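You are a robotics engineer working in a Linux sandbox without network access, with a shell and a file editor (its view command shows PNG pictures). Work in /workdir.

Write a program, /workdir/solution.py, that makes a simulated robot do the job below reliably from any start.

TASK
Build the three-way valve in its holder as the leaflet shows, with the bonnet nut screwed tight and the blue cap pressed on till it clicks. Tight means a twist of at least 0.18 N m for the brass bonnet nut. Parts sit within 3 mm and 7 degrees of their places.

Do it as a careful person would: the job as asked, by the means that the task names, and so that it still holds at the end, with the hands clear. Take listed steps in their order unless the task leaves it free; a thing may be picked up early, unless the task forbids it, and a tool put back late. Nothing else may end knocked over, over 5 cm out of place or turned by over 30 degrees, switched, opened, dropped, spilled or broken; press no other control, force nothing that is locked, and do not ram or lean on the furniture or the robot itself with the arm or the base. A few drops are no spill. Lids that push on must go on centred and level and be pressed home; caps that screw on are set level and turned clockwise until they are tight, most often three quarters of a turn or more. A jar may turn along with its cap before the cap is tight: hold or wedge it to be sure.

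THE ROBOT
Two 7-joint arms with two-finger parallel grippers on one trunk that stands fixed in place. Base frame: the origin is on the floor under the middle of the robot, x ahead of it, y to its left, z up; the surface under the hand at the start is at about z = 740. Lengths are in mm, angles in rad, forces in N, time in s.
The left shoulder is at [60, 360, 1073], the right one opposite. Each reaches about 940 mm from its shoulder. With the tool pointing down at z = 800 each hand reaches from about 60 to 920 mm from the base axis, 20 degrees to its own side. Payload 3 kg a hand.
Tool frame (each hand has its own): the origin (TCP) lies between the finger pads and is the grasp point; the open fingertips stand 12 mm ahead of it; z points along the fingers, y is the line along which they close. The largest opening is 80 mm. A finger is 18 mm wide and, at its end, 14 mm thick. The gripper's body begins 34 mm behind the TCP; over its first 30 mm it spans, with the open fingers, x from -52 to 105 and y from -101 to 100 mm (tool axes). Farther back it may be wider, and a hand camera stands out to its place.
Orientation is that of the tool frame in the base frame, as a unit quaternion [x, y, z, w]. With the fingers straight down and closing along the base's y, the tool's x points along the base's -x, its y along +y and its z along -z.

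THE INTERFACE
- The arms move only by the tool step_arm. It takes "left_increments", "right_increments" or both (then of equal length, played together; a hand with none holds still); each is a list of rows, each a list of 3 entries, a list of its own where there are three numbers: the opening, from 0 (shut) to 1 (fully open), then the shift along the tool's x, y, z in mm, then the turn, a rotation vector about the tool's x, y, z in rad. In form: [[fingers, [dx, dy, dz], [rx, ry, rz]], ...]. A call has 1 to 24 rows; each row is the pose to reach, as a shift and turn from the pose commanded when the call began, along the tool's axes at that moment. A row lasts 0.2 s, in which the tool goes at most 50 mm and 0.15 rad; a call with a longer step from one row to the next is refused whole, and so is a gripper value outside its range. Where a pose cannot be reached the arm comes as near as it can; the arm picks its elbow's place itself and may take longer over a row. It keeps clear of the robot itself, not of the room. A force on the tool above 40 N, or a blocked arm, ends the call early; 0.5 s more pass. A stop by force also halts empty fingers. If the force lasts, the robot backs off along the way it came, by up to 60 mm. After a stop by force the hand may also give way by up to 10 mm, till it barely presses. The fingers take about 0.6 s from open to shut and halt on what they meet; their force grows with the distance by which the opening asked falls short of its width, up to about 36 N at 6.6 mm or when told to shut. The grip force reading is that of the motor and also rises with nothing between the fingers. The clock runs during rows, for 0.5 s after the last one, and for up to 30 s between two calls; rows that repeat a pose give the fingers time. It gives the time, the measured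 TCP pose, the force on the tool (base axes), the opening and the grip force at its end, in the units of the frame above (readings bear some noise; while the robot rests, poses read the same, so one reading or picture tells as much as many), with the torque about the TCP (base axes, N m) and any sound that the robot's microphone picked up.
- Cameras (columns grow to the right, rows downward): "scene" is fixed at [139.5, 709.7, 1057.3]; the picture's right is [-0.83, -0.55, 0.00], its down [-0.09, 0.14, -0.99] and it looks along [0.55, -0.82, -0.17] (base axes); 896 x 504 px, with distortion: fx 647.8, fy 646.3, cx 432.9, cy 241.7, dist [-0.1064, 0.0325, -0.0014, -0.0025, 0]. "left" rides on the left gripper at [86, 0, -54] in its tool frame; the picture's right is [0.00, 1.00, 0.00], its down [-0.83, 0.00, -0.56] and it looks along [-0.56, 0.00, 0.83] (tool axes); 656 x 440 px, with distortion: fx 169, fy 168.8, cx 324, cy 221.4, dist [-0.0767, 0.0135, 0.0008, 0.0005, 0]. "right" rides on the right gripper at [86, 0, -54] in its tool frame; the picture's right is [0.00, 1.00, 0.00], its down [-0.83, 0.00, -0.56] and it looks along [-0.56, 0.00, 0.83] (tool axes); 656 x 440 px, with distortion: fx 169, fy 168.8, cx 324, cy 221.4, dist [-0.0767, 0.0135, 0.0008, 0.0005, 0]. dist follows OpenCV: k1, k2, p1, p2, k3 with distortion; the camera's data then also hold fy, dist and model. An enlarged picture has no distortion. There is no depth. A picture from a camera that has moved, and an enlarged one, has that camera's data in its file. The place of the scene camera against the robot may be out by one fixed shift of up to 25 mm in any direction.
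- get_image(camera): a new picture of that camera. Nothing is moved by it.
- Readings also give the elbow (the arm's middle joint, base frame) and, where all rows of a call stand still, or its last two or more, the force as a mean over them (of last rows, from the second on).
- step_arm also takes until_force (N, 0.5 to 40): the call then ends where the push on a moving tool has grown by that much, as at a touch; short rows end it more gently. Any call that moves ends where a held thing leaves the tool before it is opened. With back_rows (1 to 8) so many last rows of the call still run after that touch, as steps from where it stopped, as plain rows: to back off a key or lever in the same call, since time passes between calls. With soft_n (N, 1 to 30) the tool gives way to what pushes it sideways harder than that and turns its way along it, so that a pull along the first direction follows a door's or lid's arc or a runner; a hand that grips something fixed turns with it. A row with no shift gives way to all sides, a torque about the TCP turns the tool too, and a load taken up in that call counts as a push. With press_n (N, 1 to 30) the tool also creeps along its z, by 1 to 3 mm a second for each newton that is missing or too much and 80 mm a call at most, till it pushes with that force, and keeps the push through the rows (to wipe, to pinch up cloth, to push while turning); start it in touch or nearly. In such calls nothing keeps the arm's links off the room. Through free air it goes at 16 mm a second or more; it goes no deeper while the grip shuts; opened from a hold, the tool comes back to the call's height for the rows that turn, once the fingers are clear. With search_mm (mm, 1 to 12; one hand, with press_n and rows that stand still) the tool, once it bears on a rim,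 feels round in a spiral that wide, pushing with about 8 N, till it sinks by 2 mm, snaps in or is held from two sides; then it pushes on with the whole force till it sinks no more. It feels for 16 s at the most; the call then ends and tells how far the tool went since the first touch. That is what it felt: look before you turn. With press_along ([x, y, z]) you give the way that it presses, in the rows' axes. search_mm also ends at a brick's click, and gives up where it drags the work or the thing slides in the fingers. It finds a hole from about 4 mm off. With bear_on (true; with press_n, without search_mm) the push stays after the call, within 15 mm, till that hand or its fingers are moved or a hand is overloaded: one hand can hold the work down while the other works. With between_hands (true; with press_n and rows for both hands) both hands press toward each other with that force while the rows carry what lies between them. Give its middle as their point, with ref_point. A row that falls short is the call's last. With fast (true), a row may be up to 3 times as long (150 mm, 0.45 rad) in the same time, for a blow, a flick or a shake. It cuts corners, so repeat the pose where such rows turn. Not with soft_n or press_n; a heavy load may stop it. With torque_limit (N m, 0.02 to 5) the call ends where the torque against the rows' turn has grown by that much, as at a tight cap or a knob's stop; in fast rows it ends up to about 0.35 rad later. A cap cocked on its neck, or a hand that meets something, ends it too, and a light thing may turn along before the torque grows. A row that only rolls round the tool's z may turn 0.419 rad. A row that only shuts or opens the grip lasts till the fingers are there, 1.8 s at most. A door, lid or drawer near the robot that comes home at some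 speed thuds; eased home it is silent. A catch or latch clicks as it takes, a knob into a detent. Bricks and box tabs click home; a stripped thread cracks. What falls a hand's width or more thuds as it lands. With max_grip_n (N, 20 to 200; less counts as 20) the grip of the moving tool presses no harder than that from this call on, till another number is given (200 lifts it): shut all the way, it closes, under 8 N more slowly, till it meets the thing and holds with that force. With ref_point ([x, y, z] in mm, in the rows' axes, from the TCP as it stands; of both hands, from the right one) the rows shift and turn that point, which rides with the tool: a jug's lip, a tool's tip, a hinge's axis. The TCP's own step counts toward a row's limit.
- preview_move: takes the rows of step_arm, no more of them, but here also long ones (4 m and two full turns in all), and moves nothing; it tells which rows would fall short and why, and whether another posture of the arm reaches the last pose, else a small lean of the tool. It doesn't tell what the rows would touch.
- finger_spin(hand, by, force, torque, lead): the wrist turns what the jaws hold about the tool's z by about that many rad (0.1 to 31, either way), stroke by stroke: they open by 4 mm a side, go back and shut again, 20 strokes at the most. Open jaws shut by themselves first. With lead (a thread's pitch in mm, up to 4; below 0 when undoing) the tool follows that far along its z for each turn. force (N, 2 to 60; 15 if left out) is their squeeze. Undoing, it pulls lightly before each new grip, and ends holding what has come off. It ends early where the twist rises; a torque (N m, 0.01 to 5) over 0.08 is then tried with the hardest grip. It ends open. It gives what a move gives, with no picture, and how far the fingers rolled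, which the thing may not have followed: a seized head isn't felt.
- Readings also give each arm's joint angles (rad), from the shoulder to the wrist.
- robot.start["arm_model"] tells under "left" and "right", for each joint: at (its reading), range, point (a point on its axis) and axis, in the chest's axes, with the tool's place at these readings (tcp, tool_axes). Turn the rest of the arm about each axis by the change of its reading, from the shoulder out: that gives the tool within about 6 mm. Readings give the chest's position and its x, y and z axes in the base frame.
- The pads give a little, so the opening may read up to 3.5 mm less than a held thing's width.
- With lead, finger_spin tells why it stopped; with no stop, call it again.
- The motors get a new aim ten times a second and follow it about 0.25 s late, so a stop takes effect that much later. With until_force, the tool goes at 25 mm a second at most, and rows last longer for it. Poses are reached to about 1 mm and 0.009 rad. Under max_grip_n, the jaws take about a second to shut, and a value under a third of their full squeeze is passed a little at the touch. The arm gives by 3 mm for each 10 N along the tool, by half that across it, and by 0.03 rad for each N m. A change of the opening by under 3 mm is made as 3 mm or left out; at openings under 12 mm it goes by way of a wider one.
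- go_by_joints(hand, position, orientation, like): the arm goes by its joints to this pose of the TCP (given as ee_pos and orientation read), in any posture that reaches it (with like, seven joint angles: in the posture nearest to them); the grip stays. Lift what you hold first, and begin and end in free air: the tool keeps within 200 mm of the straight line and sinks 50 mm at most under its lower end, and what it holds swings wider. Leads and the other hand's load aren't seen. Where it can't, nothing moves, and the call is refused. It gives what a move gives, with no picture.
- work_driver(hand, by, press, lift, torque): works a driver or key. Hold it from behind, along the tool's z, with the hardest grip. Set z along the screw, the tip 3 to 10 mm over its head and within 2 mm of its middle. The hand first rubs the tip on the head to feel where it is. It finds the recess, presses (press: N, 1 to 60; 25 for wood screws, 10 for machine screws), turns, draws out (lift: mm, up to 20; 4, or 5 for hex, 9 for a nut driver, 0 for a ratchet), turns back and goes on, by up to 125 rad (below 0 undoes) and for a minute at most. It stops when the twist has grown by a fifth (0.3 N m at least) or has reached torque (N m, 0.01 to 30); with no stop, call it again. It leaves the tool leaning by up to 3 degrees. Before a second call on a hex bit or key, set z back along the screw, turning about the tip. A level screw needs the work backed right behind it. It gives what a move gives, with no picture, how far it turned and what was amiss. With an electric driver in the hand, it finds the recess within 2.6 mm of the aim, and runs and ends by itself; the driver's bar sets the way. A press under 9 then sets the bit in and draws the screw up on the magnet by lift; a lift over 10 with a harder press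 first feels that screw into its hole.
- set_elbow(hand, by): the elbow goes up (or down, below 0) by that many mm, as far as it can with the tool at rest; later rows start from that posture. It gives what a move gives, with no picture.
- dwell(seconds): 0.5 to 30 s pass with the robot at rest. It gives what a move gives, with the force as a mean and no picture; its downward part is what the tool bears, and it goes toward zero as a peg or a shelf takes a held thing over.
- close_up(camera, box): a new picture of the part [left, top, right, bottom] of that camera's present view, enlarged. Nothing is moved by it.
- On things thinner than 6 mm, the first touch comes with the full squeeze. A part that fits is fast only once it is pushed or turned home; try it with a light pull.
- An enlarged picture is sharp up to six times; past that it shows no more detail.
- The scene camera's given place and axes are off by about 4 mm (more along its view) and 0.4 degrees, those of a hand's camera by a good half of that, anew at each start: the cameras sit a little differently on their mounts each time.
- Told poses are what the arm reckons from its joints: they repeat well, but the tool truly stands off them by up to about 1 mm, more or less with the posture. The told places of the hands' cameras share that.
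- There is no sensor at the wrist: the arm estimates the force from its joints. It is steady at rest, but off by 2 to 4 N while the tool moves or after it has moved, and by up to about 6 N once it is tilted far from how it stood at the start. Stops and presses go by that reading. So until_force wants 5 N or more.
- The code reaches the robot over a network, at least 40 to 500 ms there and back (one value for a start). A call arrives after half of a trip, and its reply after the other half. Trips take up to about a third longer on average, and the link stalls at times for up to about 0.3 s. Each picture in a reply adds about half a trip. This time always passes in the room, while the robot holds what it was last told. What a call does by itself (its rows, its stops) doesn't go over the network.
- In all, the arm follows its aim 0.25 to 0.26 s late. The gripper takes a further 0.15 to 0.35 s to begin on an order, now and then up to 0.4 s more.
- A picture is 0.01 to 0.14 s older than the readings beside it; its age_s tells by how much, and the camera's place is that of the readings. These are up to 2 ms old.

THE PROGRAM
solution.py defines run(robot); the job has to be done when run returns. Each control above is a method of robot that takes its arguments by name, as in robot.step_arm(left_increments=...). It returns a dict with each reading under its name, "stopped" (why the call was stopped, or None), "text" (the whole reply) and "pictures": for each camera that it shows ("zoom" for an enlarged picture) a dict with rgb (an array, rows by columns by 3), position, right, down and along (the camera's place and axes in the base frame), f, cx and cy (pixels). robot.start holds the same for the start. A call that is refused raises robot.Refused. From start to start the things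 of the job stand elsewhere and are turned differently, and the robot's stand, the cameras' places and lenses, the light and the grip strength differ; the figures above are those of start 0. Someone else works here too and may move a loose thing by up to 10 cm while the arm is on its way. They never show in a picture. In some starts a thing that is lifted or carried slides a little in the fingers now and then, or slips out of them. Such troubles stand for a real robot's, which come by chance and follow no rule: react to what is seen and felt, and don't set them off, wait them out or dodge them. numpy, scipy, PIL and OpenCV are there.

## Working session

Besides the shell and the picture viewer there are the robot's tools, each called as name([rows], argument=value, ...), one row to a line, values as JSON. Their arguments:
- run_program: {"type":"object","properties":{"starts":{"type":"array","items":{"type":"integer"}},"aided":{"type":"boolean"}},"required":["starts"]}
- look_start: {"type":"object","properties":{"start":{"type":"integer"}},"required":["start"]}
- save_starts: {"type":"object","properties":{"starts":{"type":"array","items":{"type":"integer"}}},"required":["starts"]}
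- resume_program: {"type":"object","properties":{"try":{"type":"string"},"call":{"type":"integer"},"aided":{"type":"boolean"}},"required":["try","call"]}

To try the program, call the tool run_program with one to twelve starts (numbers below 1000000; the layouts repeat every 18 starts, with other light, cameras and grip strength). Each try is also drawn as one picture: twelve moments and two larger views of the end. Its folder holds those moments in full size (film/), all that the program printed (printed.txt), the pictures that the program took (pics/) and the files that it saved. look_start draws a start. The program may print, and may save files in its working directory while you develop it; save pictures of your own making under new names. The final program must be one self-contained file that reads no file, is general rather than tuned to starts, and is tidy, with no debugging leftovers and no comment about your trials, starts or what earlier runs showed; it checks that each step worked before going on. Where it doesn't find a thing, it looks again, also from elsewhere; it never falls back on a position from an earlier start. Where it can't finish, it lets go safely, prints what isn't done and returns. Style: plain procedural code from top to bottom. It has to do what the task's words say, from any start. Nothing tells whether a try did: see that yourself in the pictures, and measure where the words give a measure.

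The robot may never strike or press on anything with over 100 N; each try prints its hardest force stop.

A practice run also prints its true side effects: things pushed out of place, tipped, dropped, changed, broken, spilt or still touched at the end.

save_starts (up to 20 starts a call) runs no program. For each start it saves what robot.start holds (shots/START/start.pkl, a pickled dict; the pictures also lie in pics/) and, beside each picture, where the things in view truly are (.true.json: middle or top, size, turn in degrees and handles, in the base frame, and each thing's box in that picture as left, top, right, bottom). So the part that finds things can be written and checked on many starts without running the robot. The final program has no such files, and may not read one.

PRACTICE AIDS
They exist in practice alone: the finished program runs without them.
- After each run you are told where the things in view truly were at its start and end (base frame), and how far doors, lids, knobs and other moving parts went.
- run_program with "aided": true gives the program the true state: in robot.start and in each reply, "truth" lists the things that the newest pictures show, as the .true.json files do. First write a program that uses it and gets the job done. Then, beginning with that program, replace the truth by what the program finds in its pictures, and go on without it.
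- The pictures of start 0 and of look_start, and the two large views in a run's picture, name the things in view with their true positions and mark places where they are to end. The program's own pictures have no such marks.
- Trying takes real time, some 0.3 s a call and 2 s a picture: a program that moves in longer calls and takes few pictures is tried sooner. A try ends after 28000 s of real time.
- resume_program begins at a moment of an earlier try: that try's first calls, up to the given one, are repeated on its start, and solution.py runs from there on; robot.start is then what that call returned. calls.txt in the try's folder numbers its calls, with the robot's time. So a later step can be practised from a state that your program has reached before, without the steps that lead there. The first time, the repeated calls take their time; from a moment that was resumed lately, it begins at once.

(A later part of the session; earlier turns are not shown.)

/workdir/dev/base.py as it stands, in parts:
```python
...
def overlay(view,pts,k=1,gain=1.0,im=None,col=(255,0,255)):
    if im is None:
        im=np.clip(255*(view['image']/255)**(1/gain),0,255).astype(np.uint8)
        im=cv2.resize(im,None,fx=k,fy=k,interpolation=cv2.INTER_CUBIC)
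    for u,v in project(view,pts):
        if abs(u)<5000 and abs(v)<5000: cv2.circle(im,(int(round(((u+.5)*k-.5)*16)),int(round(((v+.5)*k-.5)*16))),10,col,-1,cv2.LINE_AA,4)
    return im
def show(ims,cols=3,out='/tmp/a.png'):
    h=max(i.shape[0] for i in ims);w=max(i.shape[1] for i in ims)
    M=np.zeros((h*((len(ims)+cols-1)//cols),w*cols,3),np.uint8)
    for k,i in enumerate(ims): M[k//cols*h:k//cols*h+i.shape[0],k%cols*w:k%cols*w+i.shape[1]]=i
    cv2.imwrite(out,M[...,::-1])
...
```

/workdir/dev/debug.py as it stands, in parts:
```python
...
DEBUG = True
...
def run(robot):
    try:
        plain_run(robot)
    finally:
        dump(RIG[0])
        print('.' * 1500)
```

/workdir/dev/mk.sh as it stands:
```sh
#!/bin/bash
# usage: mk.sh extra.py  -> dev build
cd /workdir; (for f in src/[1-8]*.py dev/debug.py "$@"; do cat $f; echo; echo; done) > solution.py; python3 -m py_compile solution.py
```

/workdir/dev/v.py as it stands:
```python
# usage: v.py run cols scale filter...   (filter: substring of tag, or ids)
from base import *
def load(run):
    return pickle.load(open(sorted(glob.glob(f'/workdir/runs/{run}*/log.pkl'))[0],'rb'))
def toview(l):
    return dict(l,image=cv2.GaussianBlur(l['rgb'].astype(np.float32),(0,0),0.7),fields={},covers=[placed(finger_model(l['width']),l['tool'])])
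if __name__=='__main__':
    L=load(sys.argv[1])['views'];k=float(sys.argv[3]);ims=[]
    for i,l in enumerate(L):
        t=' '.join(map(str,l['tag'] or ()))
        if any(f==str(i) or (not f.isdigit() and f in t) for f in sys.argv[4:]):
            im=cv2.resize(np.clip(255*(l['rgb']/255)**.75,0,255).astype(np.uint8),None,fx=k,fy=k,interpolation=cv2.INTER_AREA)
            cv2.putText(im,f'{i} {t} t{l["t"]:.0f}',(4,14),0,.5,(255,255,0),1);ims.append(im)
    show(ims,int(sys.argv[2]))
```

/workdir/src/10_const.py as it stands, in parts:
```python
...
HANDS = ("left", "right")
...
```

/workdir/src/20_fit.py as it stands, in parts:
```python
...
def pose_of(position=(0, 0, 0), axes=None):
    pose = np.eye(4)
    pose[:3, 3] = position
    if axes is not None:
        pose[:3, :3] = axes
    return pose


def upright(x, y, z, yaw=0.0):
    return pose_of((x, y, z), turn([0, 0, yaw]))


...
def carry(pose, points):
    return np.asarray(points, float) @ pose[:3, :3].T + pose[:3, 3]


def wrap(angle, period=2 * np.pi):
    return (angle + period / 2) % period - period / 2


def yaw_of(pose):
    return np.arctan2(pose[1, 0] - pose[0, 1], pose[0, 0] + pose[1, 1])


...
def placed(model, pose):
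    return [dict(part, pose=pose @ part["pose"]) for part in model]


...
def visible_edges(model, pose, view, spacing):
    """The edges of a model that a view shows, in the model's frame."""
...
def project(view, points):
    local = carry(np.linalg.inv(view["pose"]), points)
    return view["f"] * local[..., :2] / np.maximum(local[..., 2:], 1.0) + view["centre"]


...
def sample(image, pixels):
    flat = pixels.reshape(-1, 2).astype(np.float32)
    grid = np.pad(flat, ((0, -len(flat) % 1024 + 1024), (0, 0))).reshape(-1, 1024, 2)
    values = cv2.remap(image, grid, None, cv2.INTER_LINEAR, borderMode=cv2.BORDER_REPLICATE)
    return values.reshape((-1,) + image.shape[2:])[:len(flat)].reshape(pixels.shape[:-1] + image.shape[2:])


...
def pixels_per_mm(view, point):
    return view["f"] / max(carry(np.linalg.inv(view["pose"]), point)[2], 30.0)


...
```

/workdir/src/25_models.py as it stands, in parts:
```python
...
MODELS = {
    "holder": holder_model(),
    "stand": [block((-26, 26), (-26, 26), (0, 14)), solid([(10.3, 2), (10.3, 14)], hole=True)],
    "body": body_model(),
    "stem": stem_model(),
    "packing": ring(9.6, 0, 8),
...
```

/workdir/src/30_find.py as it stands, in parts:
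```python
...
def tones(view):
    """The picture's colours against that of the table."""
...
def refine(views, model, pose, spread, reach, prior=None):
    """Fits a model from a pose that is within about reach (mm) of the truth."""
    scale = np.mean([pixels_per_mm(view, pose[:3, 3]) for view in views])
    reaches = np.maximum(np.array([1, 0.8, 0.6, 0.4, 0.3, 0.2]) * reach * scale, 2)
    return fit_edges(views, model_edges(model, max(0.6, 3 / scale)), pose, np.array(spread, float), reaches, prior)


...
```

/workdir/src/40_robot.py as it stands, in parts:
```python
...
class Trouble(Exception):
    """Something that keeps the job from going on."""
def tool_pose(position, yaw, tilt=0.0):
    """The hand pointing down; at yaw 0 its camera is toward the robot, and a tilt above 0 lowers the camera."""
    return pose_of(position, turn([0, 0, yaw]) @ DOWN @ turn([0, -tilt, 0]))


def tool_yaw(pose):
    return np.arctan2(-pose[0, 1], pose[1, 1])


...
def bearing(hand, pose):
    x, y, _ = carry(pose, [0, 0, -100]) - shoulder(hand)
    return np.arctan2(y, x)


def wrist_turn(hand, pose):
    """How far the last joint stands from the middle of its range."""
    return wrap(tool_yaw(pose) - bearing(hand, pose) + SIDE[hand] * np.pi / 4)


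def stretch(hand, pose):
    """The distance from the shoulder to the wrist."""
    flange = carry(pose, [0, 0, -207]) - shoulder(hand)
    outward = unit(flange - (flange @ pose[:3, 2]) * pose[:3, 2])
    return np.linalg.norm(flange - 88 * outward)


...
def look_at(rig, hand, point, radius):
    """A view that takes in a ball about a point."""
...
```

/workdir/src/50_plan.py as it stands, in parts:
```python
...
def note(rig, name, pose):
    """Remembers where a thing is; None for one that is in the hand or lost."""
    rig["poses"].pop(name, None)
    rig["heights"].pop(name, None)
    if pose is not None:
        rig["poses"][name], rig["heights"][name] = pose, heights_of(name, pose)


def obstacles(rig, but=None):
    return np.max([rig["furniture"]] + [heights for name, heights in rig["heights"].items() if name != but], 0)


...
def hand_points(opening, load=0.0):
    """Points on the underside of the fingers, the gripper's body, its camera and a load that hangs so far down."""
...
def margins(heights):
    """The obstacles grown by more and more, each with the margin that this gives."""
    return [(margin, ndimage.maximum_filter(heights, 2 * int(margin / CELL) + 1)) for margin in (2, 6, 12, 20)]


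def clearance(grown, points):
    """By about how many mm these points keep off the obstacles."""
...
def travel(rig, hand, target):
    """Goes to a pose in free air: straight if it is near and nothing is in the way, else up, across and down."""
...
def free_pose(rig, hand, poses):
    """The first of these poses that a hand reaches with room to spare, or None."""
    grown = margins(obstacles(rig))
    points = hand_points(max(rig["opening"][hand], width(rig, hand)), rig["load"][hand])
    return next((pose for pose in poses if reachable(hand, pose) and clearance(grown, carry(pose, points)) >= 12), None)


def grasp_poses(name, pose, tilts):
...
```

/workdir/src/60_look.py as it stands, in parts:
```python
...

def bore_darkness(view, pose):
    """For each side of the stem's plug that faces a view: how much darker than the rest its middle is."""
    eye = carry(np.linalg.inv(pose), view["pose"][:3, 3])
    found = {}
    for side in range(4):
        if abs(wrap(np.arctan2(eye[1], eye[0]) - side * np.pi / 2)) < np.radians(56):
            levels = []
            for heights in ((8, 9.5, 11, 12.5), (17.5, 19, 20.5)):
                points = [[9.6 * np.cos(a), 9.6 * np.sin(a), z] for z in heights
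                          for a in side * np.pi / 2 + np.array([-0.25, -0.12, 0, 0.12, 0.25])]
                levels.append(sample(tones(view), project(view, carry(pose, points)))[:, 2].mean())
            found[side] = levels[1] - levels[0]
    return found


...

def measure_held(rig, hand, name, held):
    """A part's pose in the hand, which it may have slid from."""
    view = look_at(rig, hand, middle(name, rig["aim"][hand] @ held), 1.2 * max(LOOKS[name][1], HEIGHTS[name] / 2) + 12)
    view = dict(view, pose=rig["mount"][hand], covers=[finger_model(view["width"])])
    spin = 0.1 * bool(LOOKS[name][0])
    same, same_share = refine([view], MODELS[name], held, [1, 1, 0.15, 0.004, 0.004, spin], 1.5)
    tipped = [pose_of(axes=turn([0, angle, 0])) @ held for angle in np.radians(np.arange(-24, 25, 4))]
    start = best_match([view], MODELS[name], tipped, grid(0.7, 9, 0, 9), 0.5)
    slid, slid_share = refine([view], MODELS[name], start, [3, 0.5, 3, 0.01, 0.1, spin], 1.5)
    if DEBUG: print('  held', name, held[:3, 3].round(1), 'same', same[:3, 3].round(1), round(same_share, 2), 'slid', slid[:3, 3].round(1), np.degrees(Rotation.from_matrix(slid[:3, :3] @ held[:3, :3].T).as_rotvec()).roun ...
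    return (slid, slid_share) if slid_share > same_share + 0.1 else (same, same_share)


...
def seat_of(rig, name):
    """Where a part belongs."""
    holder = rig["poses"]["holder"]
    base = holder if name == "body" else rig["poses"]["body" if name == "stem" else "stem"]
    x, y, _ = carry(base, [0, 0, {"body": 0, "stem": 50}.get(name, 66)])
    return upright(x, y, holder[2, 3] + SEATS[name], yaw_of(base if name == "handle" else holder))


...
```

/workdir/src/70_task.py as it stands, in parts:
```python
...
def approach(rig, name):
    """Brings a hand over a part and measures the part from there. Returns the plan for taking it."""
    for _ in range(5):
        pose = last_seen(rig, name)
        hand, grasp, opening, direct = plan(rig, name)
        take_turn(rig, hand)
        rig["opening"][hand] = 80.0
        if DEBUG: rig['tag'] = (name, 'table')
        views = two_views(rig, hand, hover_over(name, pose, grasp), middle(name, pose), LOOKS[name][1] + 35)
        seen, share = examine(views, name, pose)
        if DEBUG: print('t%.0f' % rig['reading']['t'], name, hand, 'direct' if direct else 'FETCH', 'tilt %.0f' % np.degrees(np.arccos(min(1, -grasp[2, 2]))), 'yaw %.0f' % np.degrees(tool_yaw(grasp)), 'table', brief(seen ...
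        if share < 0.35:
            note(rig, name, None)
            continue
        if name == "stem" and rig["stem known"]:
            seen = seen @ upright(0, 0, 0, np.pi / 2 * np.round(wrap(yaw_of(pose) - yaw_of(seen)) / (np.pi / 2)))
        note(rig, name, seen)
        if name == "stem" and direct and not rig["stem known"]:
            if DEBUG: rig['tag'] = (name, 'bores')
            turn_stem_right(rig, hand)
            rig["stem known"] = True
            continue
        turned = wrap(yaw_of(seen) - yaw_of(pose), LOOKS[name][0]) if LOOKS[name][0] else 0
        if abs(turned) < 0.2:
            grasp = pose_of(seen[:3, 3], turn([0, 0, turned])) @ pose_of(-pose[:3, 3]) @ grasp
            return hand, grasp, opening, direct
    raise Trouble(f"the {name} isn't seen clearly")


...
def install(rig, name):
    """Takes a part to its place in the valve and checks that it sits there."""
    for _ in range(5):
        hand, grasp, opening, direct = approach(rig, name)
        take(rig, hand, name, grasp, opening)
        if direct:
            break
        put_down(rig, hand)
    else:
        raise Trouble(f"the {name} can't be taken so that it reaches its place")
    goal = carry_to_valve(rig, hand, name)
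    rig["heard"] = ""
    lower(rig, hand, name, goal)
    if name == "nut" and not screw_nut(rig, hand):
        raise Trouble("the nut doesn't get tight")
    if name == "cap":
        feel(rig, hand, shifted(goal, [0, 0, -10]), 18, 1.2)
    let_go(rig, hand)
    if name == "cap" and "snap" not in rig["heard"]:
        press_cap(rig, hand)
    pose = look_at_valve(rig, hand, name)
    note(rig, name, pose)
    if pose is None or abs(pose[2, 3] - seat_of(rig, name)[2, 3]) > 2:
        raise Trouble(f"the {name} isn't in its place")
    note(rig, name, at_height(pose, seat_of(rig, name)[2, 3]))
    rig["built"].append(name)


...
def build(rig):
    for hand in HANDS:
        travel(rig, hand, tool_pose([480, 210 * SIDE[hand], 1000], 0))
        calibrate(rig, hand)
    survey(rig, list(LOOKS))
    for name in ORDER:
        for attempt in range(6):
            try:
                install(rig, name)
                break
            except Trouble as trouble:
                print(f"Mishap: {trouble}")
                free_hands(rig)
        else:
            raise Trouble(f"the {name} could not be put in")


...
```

View /tmp/a.png

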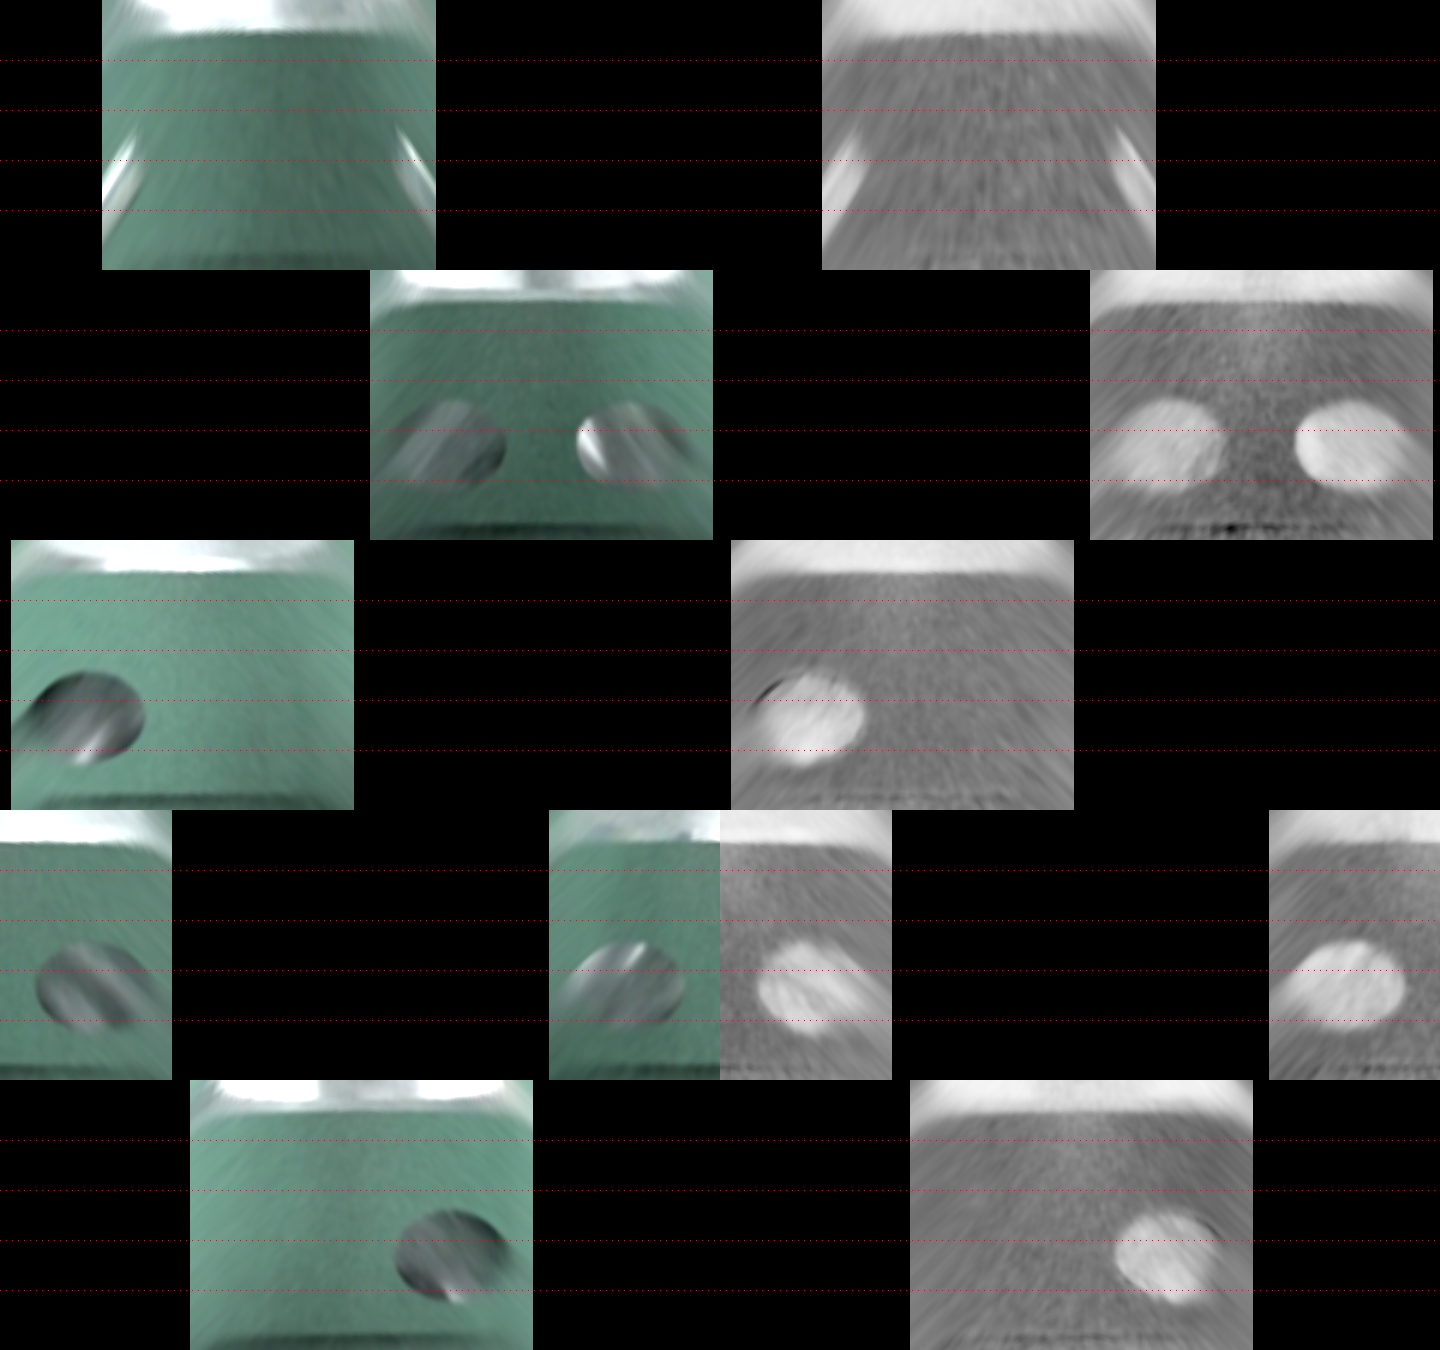

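```bash
cd /workdir/dev; cat > b2.py <<'E'
from v import *
L=load('014')['views']
vs=[toview(L[i]) for i in (42,43)]
P=L[44]['poses'];print({k:(P[k][:3,3].round(1)) for k in ('holder','body','stem')})
ims=[]
for v in vs:
    im=None
    for n,c in (('holder',(255,255,0)),('body',(0,255,255)),('stem',(255,0,255))):
        vv=dict(v,covers=v['covers']+[placed(MODELS[m],P[m]) for m in ('holder','body','stem') if m!=n])
        p,_=visible_edges(MODELS[n],P[n],vv,1.2)
        im=overlay(v,carry(P[n],p),2,1.3,im,c)
    ims.append(im[100:800,200:1100]);print(v['pose'][:3,3],pixels_per_mm(v,P['stem'][:3,3]))
show(ims,2)
E
python3 b2.py
```

```text
{'holder': array([650.3, -29.1, 739. ]), 'body': array([650.7, -29.6, 769. ]), 'stem': array([650.5, -29.1, 787.6])}
[565.054 -29.692 948.674] 2.65529410621782
[514.537  -4.185 948.975] 2.68334337742626
```

View /tmp/a.png

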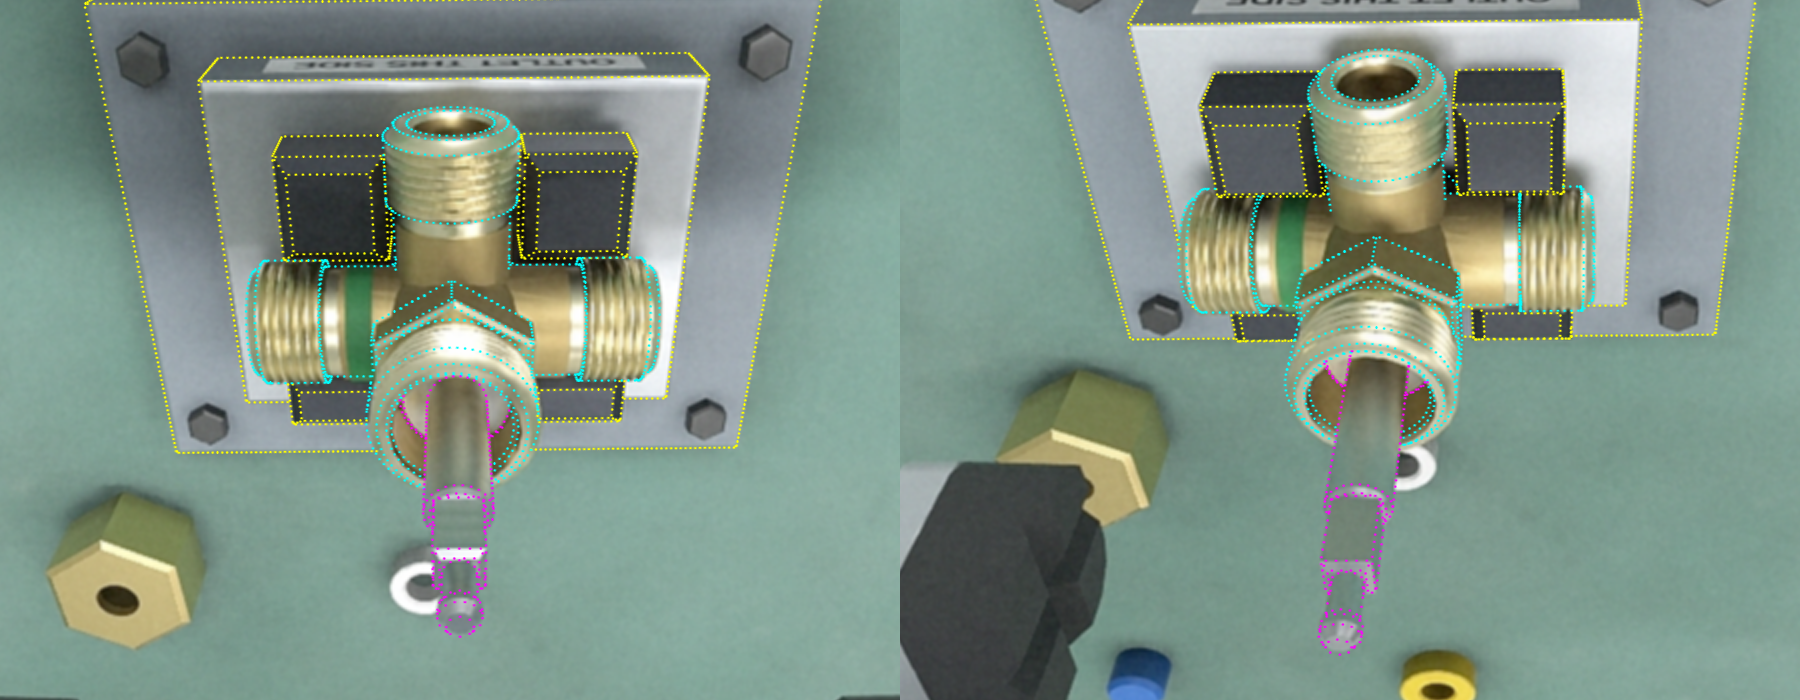

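```bash
cd /workdir; python3 - <<'E'
import re
p='src/60_look.py';s=open(p).read()
a=s.index('def bore_darkness');b=s.index('def measure_held')
s=s[:a]+'''def bore_signs(view, pose):
    """For each side of the stem's plug that faces a view: how much less it mirrors the table where a bore would be."""
    eye = carry(np.linalg.inv(pose), view["pose"][:3, 3])
    found = {}
    for side in range(4):
        if abs(wrap(np.arctan2(eye[1], eye[0]) - side * np.pi / 2)) < np.radians(56):
            levels = []
            for heights in ((6.5, 7.8, 9.2, 10.5), (15, 16, 17, 18)):
                points = [[9.6 * np.cos(a), 9.6 * np.sin(a), z] for z in heights
                          for a in side * np.pi / 2 + np.array([-0.25, -0.12, 0, 0.12, 0.25])]
                levels.append(sample(tones(view), project(view, carry(pose, points)))[:, 0].mean())
            found[side] = float(levels[1] - levels[0])
    return found


def turn_stem_right(rig, hand):
    """Walks round the standing stem till its one blank side is known, and notes the pose accordingly."""
    pose, signs = rig["poses"]["stem"], {}
    yaws = yaw_of(pose) + np.pi / 4 + np.arange(4) * np.pi / 2
    first = np.abs(wrap(yaws - bearing(hand, pose_of(pose[:3, 3])))).argmin()
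    for yaw in yaws[(first + np.array([0, 2, 1, 3])) % 4]:
        stands = [tool_pose(carry(upright(*pose[:3, 3], yaw), [-back, 0, z]), yaw) for z in (105, 150) for back in (45, 15, -15)]
        stand = free_pose(rig, hand, stands)
        if stand is not None:
            travel(rig, hand, stand)
            view = look_at(rig, hand, carry(pose, [0, 0, 30]), 40)
            seen, _ = refine([view], MODELS["stem"], pose, [1, 1, 0.1, 0, 0, 0], 1.5)
            for side, sign in bore_signs(view, seen).items():
                signs.setdefault(side, []).append(sign)
        means = {side: np.mean(values) for side, values in signs.items()}
        if DEBUG: print('  bores', {k: np.round(v, 2).tolist() for k, v in signs.items()})
        blank = [side for side in range(4) if means.get(side, 0) < 0.1]
        if len(blank) == 1:
            break
    else:
        if len(means) < 4:
            raise Trouble("the stem's bores can't be seen")
        blank = [min(means, key=means.get)]
    note(rig, "stem", pose @ upright(0, 0, 0, (blank[0] - 1) * np.pi / 2))


'''+s[b:]
open(p,'w').write(s)
p='src/70_task.py';s=open(p).read()
s=s.replace('seat_of(rig, name)[2, 3]) > 2:\n        raise','seat_of(rig, name)[2, 3]) > 3.2:\n        raise')
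s=s.replace('if share < 0.35:','if share < 0.25:')
s=s.replace('for attempt in range(6):','for attempt in range(3):')
open(p,'w').write(s)
p='dev/debug.py';s=open(p).read()
s=s.replace("print('.' * 1500)","print('=' * 1500)")
open(p,'w').write(s)
E
dev/mk.sh
```

```text
(no output)
```

run_program(starts=[14])

```text
start 14: the program ran to its end; ended at 522 s after 243 calls; force stops 0; side effects: none; picture: runs/015_start14/film.png
truly, at the start (base frame, mm): green-marked valve body middle [512.0, -55.0, 765.0], turned -46.0 degrees; steel valve stem middle [518.0, 38.0, 778.0], turned 96.0 degrees; white packing ring middle [752.0, -39.0, 744.0], turned 36.0 degrees; black steel gland middle [596.0, 102.0, 746.0], turned -114.0 degrees; yellow dust ring middle [860.0, -35.0, 744.0], turned -99.0 degrees; red wing handle middle [681.0, -182.0, 748.0], turned 15.0 degrees; brass bonnet nut middle [741.0, -120.0, 751.0], turned 152.0 degrees; blue stem cap middle [855.0, -130.0, 746.0], turned -176.0 degrees; plug stand middle [700.0, 250.0, 747.0], turned -90.0 degrees
truly, at the end (base frame, mm): green-marked valve body middle [638.0, -31.0, 795.0], turned -91.0 degrees; steel valve stem middle [650.0, -31.0, 824.0], turned -91.0 degrees; white packing ring middle [650.0, -31.0, 814.0], turned 44.0 degrees; black steel gland middle [650.0, -31.0, 824.0], turned -107.0 degrees; yellow dust ring middle [860.0, -35.0, 744.0], turned -99.0 degrees; red wing handle middle [681.0, -182.0, 748.0], turned 15.0 degrees; brass bonnet nut middle [650.0, -31.0, 823.0], turned 128.0 degrees; blue stem cap middle [855.0, -130.0, 746.0], turned -176.0 degrees; plug stand middle [700.0, 250.0, 747.0], turned -90.0 degrees
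.0, -32.0, 837.2] ['fingers rolled: 7.261', 'strokes: 5', 'stopped: the twist at the wrist rose to the torque asked for']
  spin [649.0, -32.2, 837.2] ['fingers rolled: 0.017', 'strokes: 2', 'stopped: the twist at the wrist rose to the torque asked for']
  valve [650.2 -29.  739.4] yaw -90.1 lean 0.0 0.57
  on valve nut [1.7 0.9 0.8] yaw -22.1 lean 0.3 [0.88]
Mishap: no hand can get at the dust
survey stand [700.  249.7 740.2] yaw 90.0 lean 0.0 0.66
survey handle [ 681.6 -180.6  740.2] yaw 15.2 lean 0.0 0.59
survey dust [860.5 -33.5 740.1] yaw -0.0 lean 0.0 0.59
survey cap [ 855.5 -129.1  740. ] yaw 0.0 lean 0.0 0.66
Mishap: no hand can get at the dust
survey stand [700.  249.5 740.3] yaw 90.2 lean 0.0 0.68
survey handle [ 681.3 -180.7  740.2] yaw 15.1 lean 0.0 0.57
survey dust [860.  -35.3 740.2] yaw -0.0 lean 0.0 0.61
survey cap [ 855.3 -129.3  740. ] yaw 0.0 lean 0.0 0.64
Mishap: no hand can get at the dust
Not done: the dust could not be put in. Still to go in: dust, handle, cap.
=========================================================================================================================================================================================================================================================================================================================================================================================================================================================================================================================================================================================================================================================================================================================================================================================================================================================================================================================================================================================================================================================================================================================================================================================================================================================================================================================================================================================================================================================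===================================================================================================
```

```bash
cd /workdir; cut -c1-200 runs/015*/printed.txt | head -64
```

```text
calib left [-0.6  0.6 -0.3] 0.96
calib right [-0.3  0.7  1.7] 0.96
  body [(-47, 0.71, 0.84), (43, 0.51, 0.58), (133, 0.58, 0.54), (-137, 0.53, 0.56)]
t62 body left direct tilt 0 yaw -76 table [520.9 -46.4 740.6] yaw -46.6 lean 0.0 0.71
  t76 l {'until_force': 7} [520.4, -46.5, 783.7] F [0.7, -0.7, 2.2] w 49.8 []
  t81 l  [586.4, -81.9, 876.4] F [0.4, 0.2, 1.8] w 0.0 ['heard: thud', 'stopped in row 5 (left hand): the held thing left the tool']
Mishap: the left arm was stopped on its way (stopped in row 5 (left hand): the held thing left the tool; the commanded pose is now the measured one)
survey stand [699.6 249.7 740.4] yaw 89.9 lean 0.0 0.68
survey body [560.3 -70.7 740.4] yaw -72.4 lean 0.0 0.66
survey nut [ 740.4 -120.7  740.3] yaw 31.6 lean 0.0 0.69
survey handle [ 681.4 -180.8  740.3] yaw 15.2 lean 0.0 0.58
survey gland [595.9 102.4 740.6] yaw 0.0 lean 0.0 0.73
survey dust [860.5 -33.5 740.1] yaw -0.0 lean 0.0 0.58
survey packing [751.9 -38.3 740.1] yaw -0.0 lean 0.0 0.51
survey stem [517.5  38.1 740.2] yaw 91.5 lean 0.0 0.6
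survey cap [ 855.5 -129.2  740. ] yaw 0.0 lean 0.0 0.67
  body [(-73, 0.7, 0.92), (17, 0.55, 0.65), (108, 0.59, 0.6), (-162, 0.58, 0.59)]
t122 body left direct tilt 0 yaw -42 table [560.5 -71.4 740.6] yaw -72.6 lean 0.0 0.7
  t135 l {'until_force': 7} [560.6, -72.2, 783.8] F [0.8, 0.3, 2.1] w 49.7 []
  held body [ 0.1  0.  43.1] same [ 0.8  0.1 43.1] 0.67 slid [ 0.8  0.1 43.1] [ 0.1 -0.  -0. ] 0.67
  valve [650.2 -30.1 739.4] yaw -90.1 lean 0.0 0.89
  t151 l {'until_force': 9} [651.2, -30.7, 814.0] F [1.3, -1.2, -1.2] w 27.9 ['stopped in row 14 (left hand): touch']
  lowered body short 1.8 off [0.9 0.2]
  valve [650.1 -30.2 739.5] yaw -90.1 lean 0.0 0.71
  on valve body [-0.3  0.6  1. ] yaw -0.2 lean 0.1 [0.72]
t164 stem left direct tilt 0 yaw 2 table [518.5  37.8 740.4] yaw 96.5 lean 0.0 0.59
  bores {0: [0.2], 1: [-0.0]}
  bores {0: [0.2], 1: [-0.0], 2: [0.17], 3: [0.23]}
t189 stem right direct tilt 0 yaw 6 table [517.9  38.9 740.6] yaw 95.4 lean 0.0 0.74
  t195 r {'until_force': 7} [519.0, 37.9, 808.7] F [1.0, 0.3, -0.2] w 28.7 []
  held stem [ 0.4  0.  68.3] same [ 1.3  0.  68.3] 0.58 slid [ 1.2  0.  69.2] [ 0.  -0.8  0.1] 0.72
  valve [649.6 -28.7 739.6] yaw -90.0 lean 0.0 0.71
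  built body [-0.   0.7 30.1] yaw -0.4 lean 0.1 0.7
  t216 r {'until_force': 9} [649.7, -29.4, 857.0] F [1.5, 1.2, 0.1] w 6.2 ['stopped in row 24 (right hand): touch']
  lowered stem short 2.1 off [1.7 0.5]
  t233 r {'press_n': 9, 'search_mm': 3} [648.6, -27.3, 855.4] F [-0.8, -5.2, 7.1] w 6.3 ['the right tool went since the first touch: [-0.4, 2.1, -1.6]']
  searched stem short 0.5 off [0.6 2.6]
  valve [649.4 -28.7 739.2] yaw -90.0 lean 0.0 0.69
  on valve stem [-0.9 -1.5  1.4] yaw -1.0 lean 0.1 [0.72]
t246 packing right direct tilt 0 yaw 170 table [752.4 -38.5 741. ] yaw 0.0 lean 0.0 0.88
  t250 r {'until_force': 7} [752.8, -39.7, 754.1] F [1.5, 0.5, -1.3] w 41.0 []
  held packing [-0.3  0.  13.3] same [-0.2 -0.  13.3] 0.87 slid [-0.7 -0.  13.6] [ 0.  -0.7 -0. ] 0.9
  valve [649.8 -28.7 739.1] yaw -90.0 lean 0.0 0.75
  built stem [-0.9 -0.7 46.4] yaw -1.2 lean 0.1 0.74
  t269 r {'until_force': 9} [649.5, -28.7, 834.6] F [0.6, 0.1, -1.0] w 17.8 []
  lowered packing short 0.0 off [0. 0.]
  valve [649.7 -28.8 739.4] yaw -90.0 lean 0.0 0.67
  on valve packing [0.5 1.4 2.5] yaw -0.0 lean 0.1 [0.69]
t290 gland left direct tilt 0 yaw -40 table [596.6 102.5 740.3] yaw 0.0 lean 0.0 0.84
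  t295 l {'until_force': 7} [596.9, 101.6, 756.1] F [-0.4, -0.4, 3.0] w 47.9 []
  held gland [ 0.7  0.  15.8] same [ 0.4 -0.  15.8] 0.73 slid [ 0.1 -0.  16.1] [ 0. -0. -0.] 0.71
  valve [650.3 -29.9 739.1] yaw -90.1 lean 0.0 0.71
  built stem [-1.  -0.7 46.4] yaw -0.9 lean 0.2 0.73
  t313 l {'until_force': 9} [650.3, -29.8, 836.1] F [-0.6, 0.2, 3.3] w 24.4 []
  t315 l {'until_force': 9} [650.5, -29.6, 834.5] F [0.8, -0.2, 2.3] w 24.4 ['stopped in row 5 (left hand): touch']
  lowered gland short 1.5 off [ 0.6 -0.3]
  valve [650.4 -30.1 739.2] yaw -90.1 lean 0.0 0.58
  on valve gland [ 0.2 -0.1  1.5] yaw -0.0 lean 0.2 [0.76]
t334 nut right direct tilt 0 yaw 2 table [ 741.  -118.7  740.7] yaw 32.2 lean 0.0 0.84
  t339 r {'until_force': 7} [742.1, -118.8, 761.7] F [1.9, 1.1, -0.9] w 55.7 []
  held nut [ 0.5  0.  21.1] same [ 0.2 -0.1 21.1] 0.73 slid [ 0.3 -0.1 21.1] [-0.1  0.7 -0. ] 0.83
  valve [650.  -28.9 739.3] yaw -90.1 lean 0.0 0.71
  built stem [-0.8 -0.9 46.4] yaw -0.8 lean 0.0 0.68
  t357 r {'until_force': 9} [650.2, -28.8, 841.5] F [1.4, 0.8, -0.5] w 33.6 []
```

```bash
cd /workdir/dev; cat > g1.py <<'E'
from v import *
R=load('015')['rig'];rig=dict(R,heights={})
for n,p in dict(R['poses']).items(): note(rig,n,p)
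name='dust';pose=upright(860,-35,740.2)
grown=margins(obstacles(rig,name))
for tilt in (0,8,14,20,24,-14,-24,-32):
    out=[]
    for g in grasp_poses(name,pose,np.radians([tilt])):
        for h in HANDS:
            if stretch(h,g)<720: out.append((h[0],round(np.degrees(tool_yaw(g))),round(stretch(h,g)),round(wrist_turn(h,g),1),clearance(grown,carry(g,hand_points(35)))))
    print(tilt,out[:14])
im=np.clip(obstacles(rig)*2,0,255).astype(np.uint8)
cv2.imwrite('/tmp/a.png',cv2.resize(np.dstack([im,im+(rig['table']*40*(im<200)).astype(np.uint8),im])[::-1,::-1],None,fx=2,fy=2,interpolation=0))
E
python3 g1.py
```

```text
0 []
8 []
14 []
20 []
24 [('r', 10, 719, np.float64(-1.0), 12), ('r', 20, 718, np.float64(-0.8), 0), ('r', 30, 718, np.float64(-0.6), 0)]
-14 []
-24 [('r', -170, 719, np.float64(2.1), 12), ('r', -160, 718, np.float64(2.3), 0), ('r', -150, 718, np.float64(2.5), 0)]
-32 [('r', 170, 715, np.float64(1.8), 20), ('r', 180, 709, np.float64(1.9), 20), ('r', -170, 706, np.float64(2.1), 12), ('r', -160, 705, np.float64(2.3), 2), ('r', -150, 705, np.float64(2.5), 0), ('r', -140, 708, np.float64(2.7), 0), ('r', -130, 712, np.float64(2.9), 0), ('r', -120, 720, np.float64(3.1), 0)]
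```

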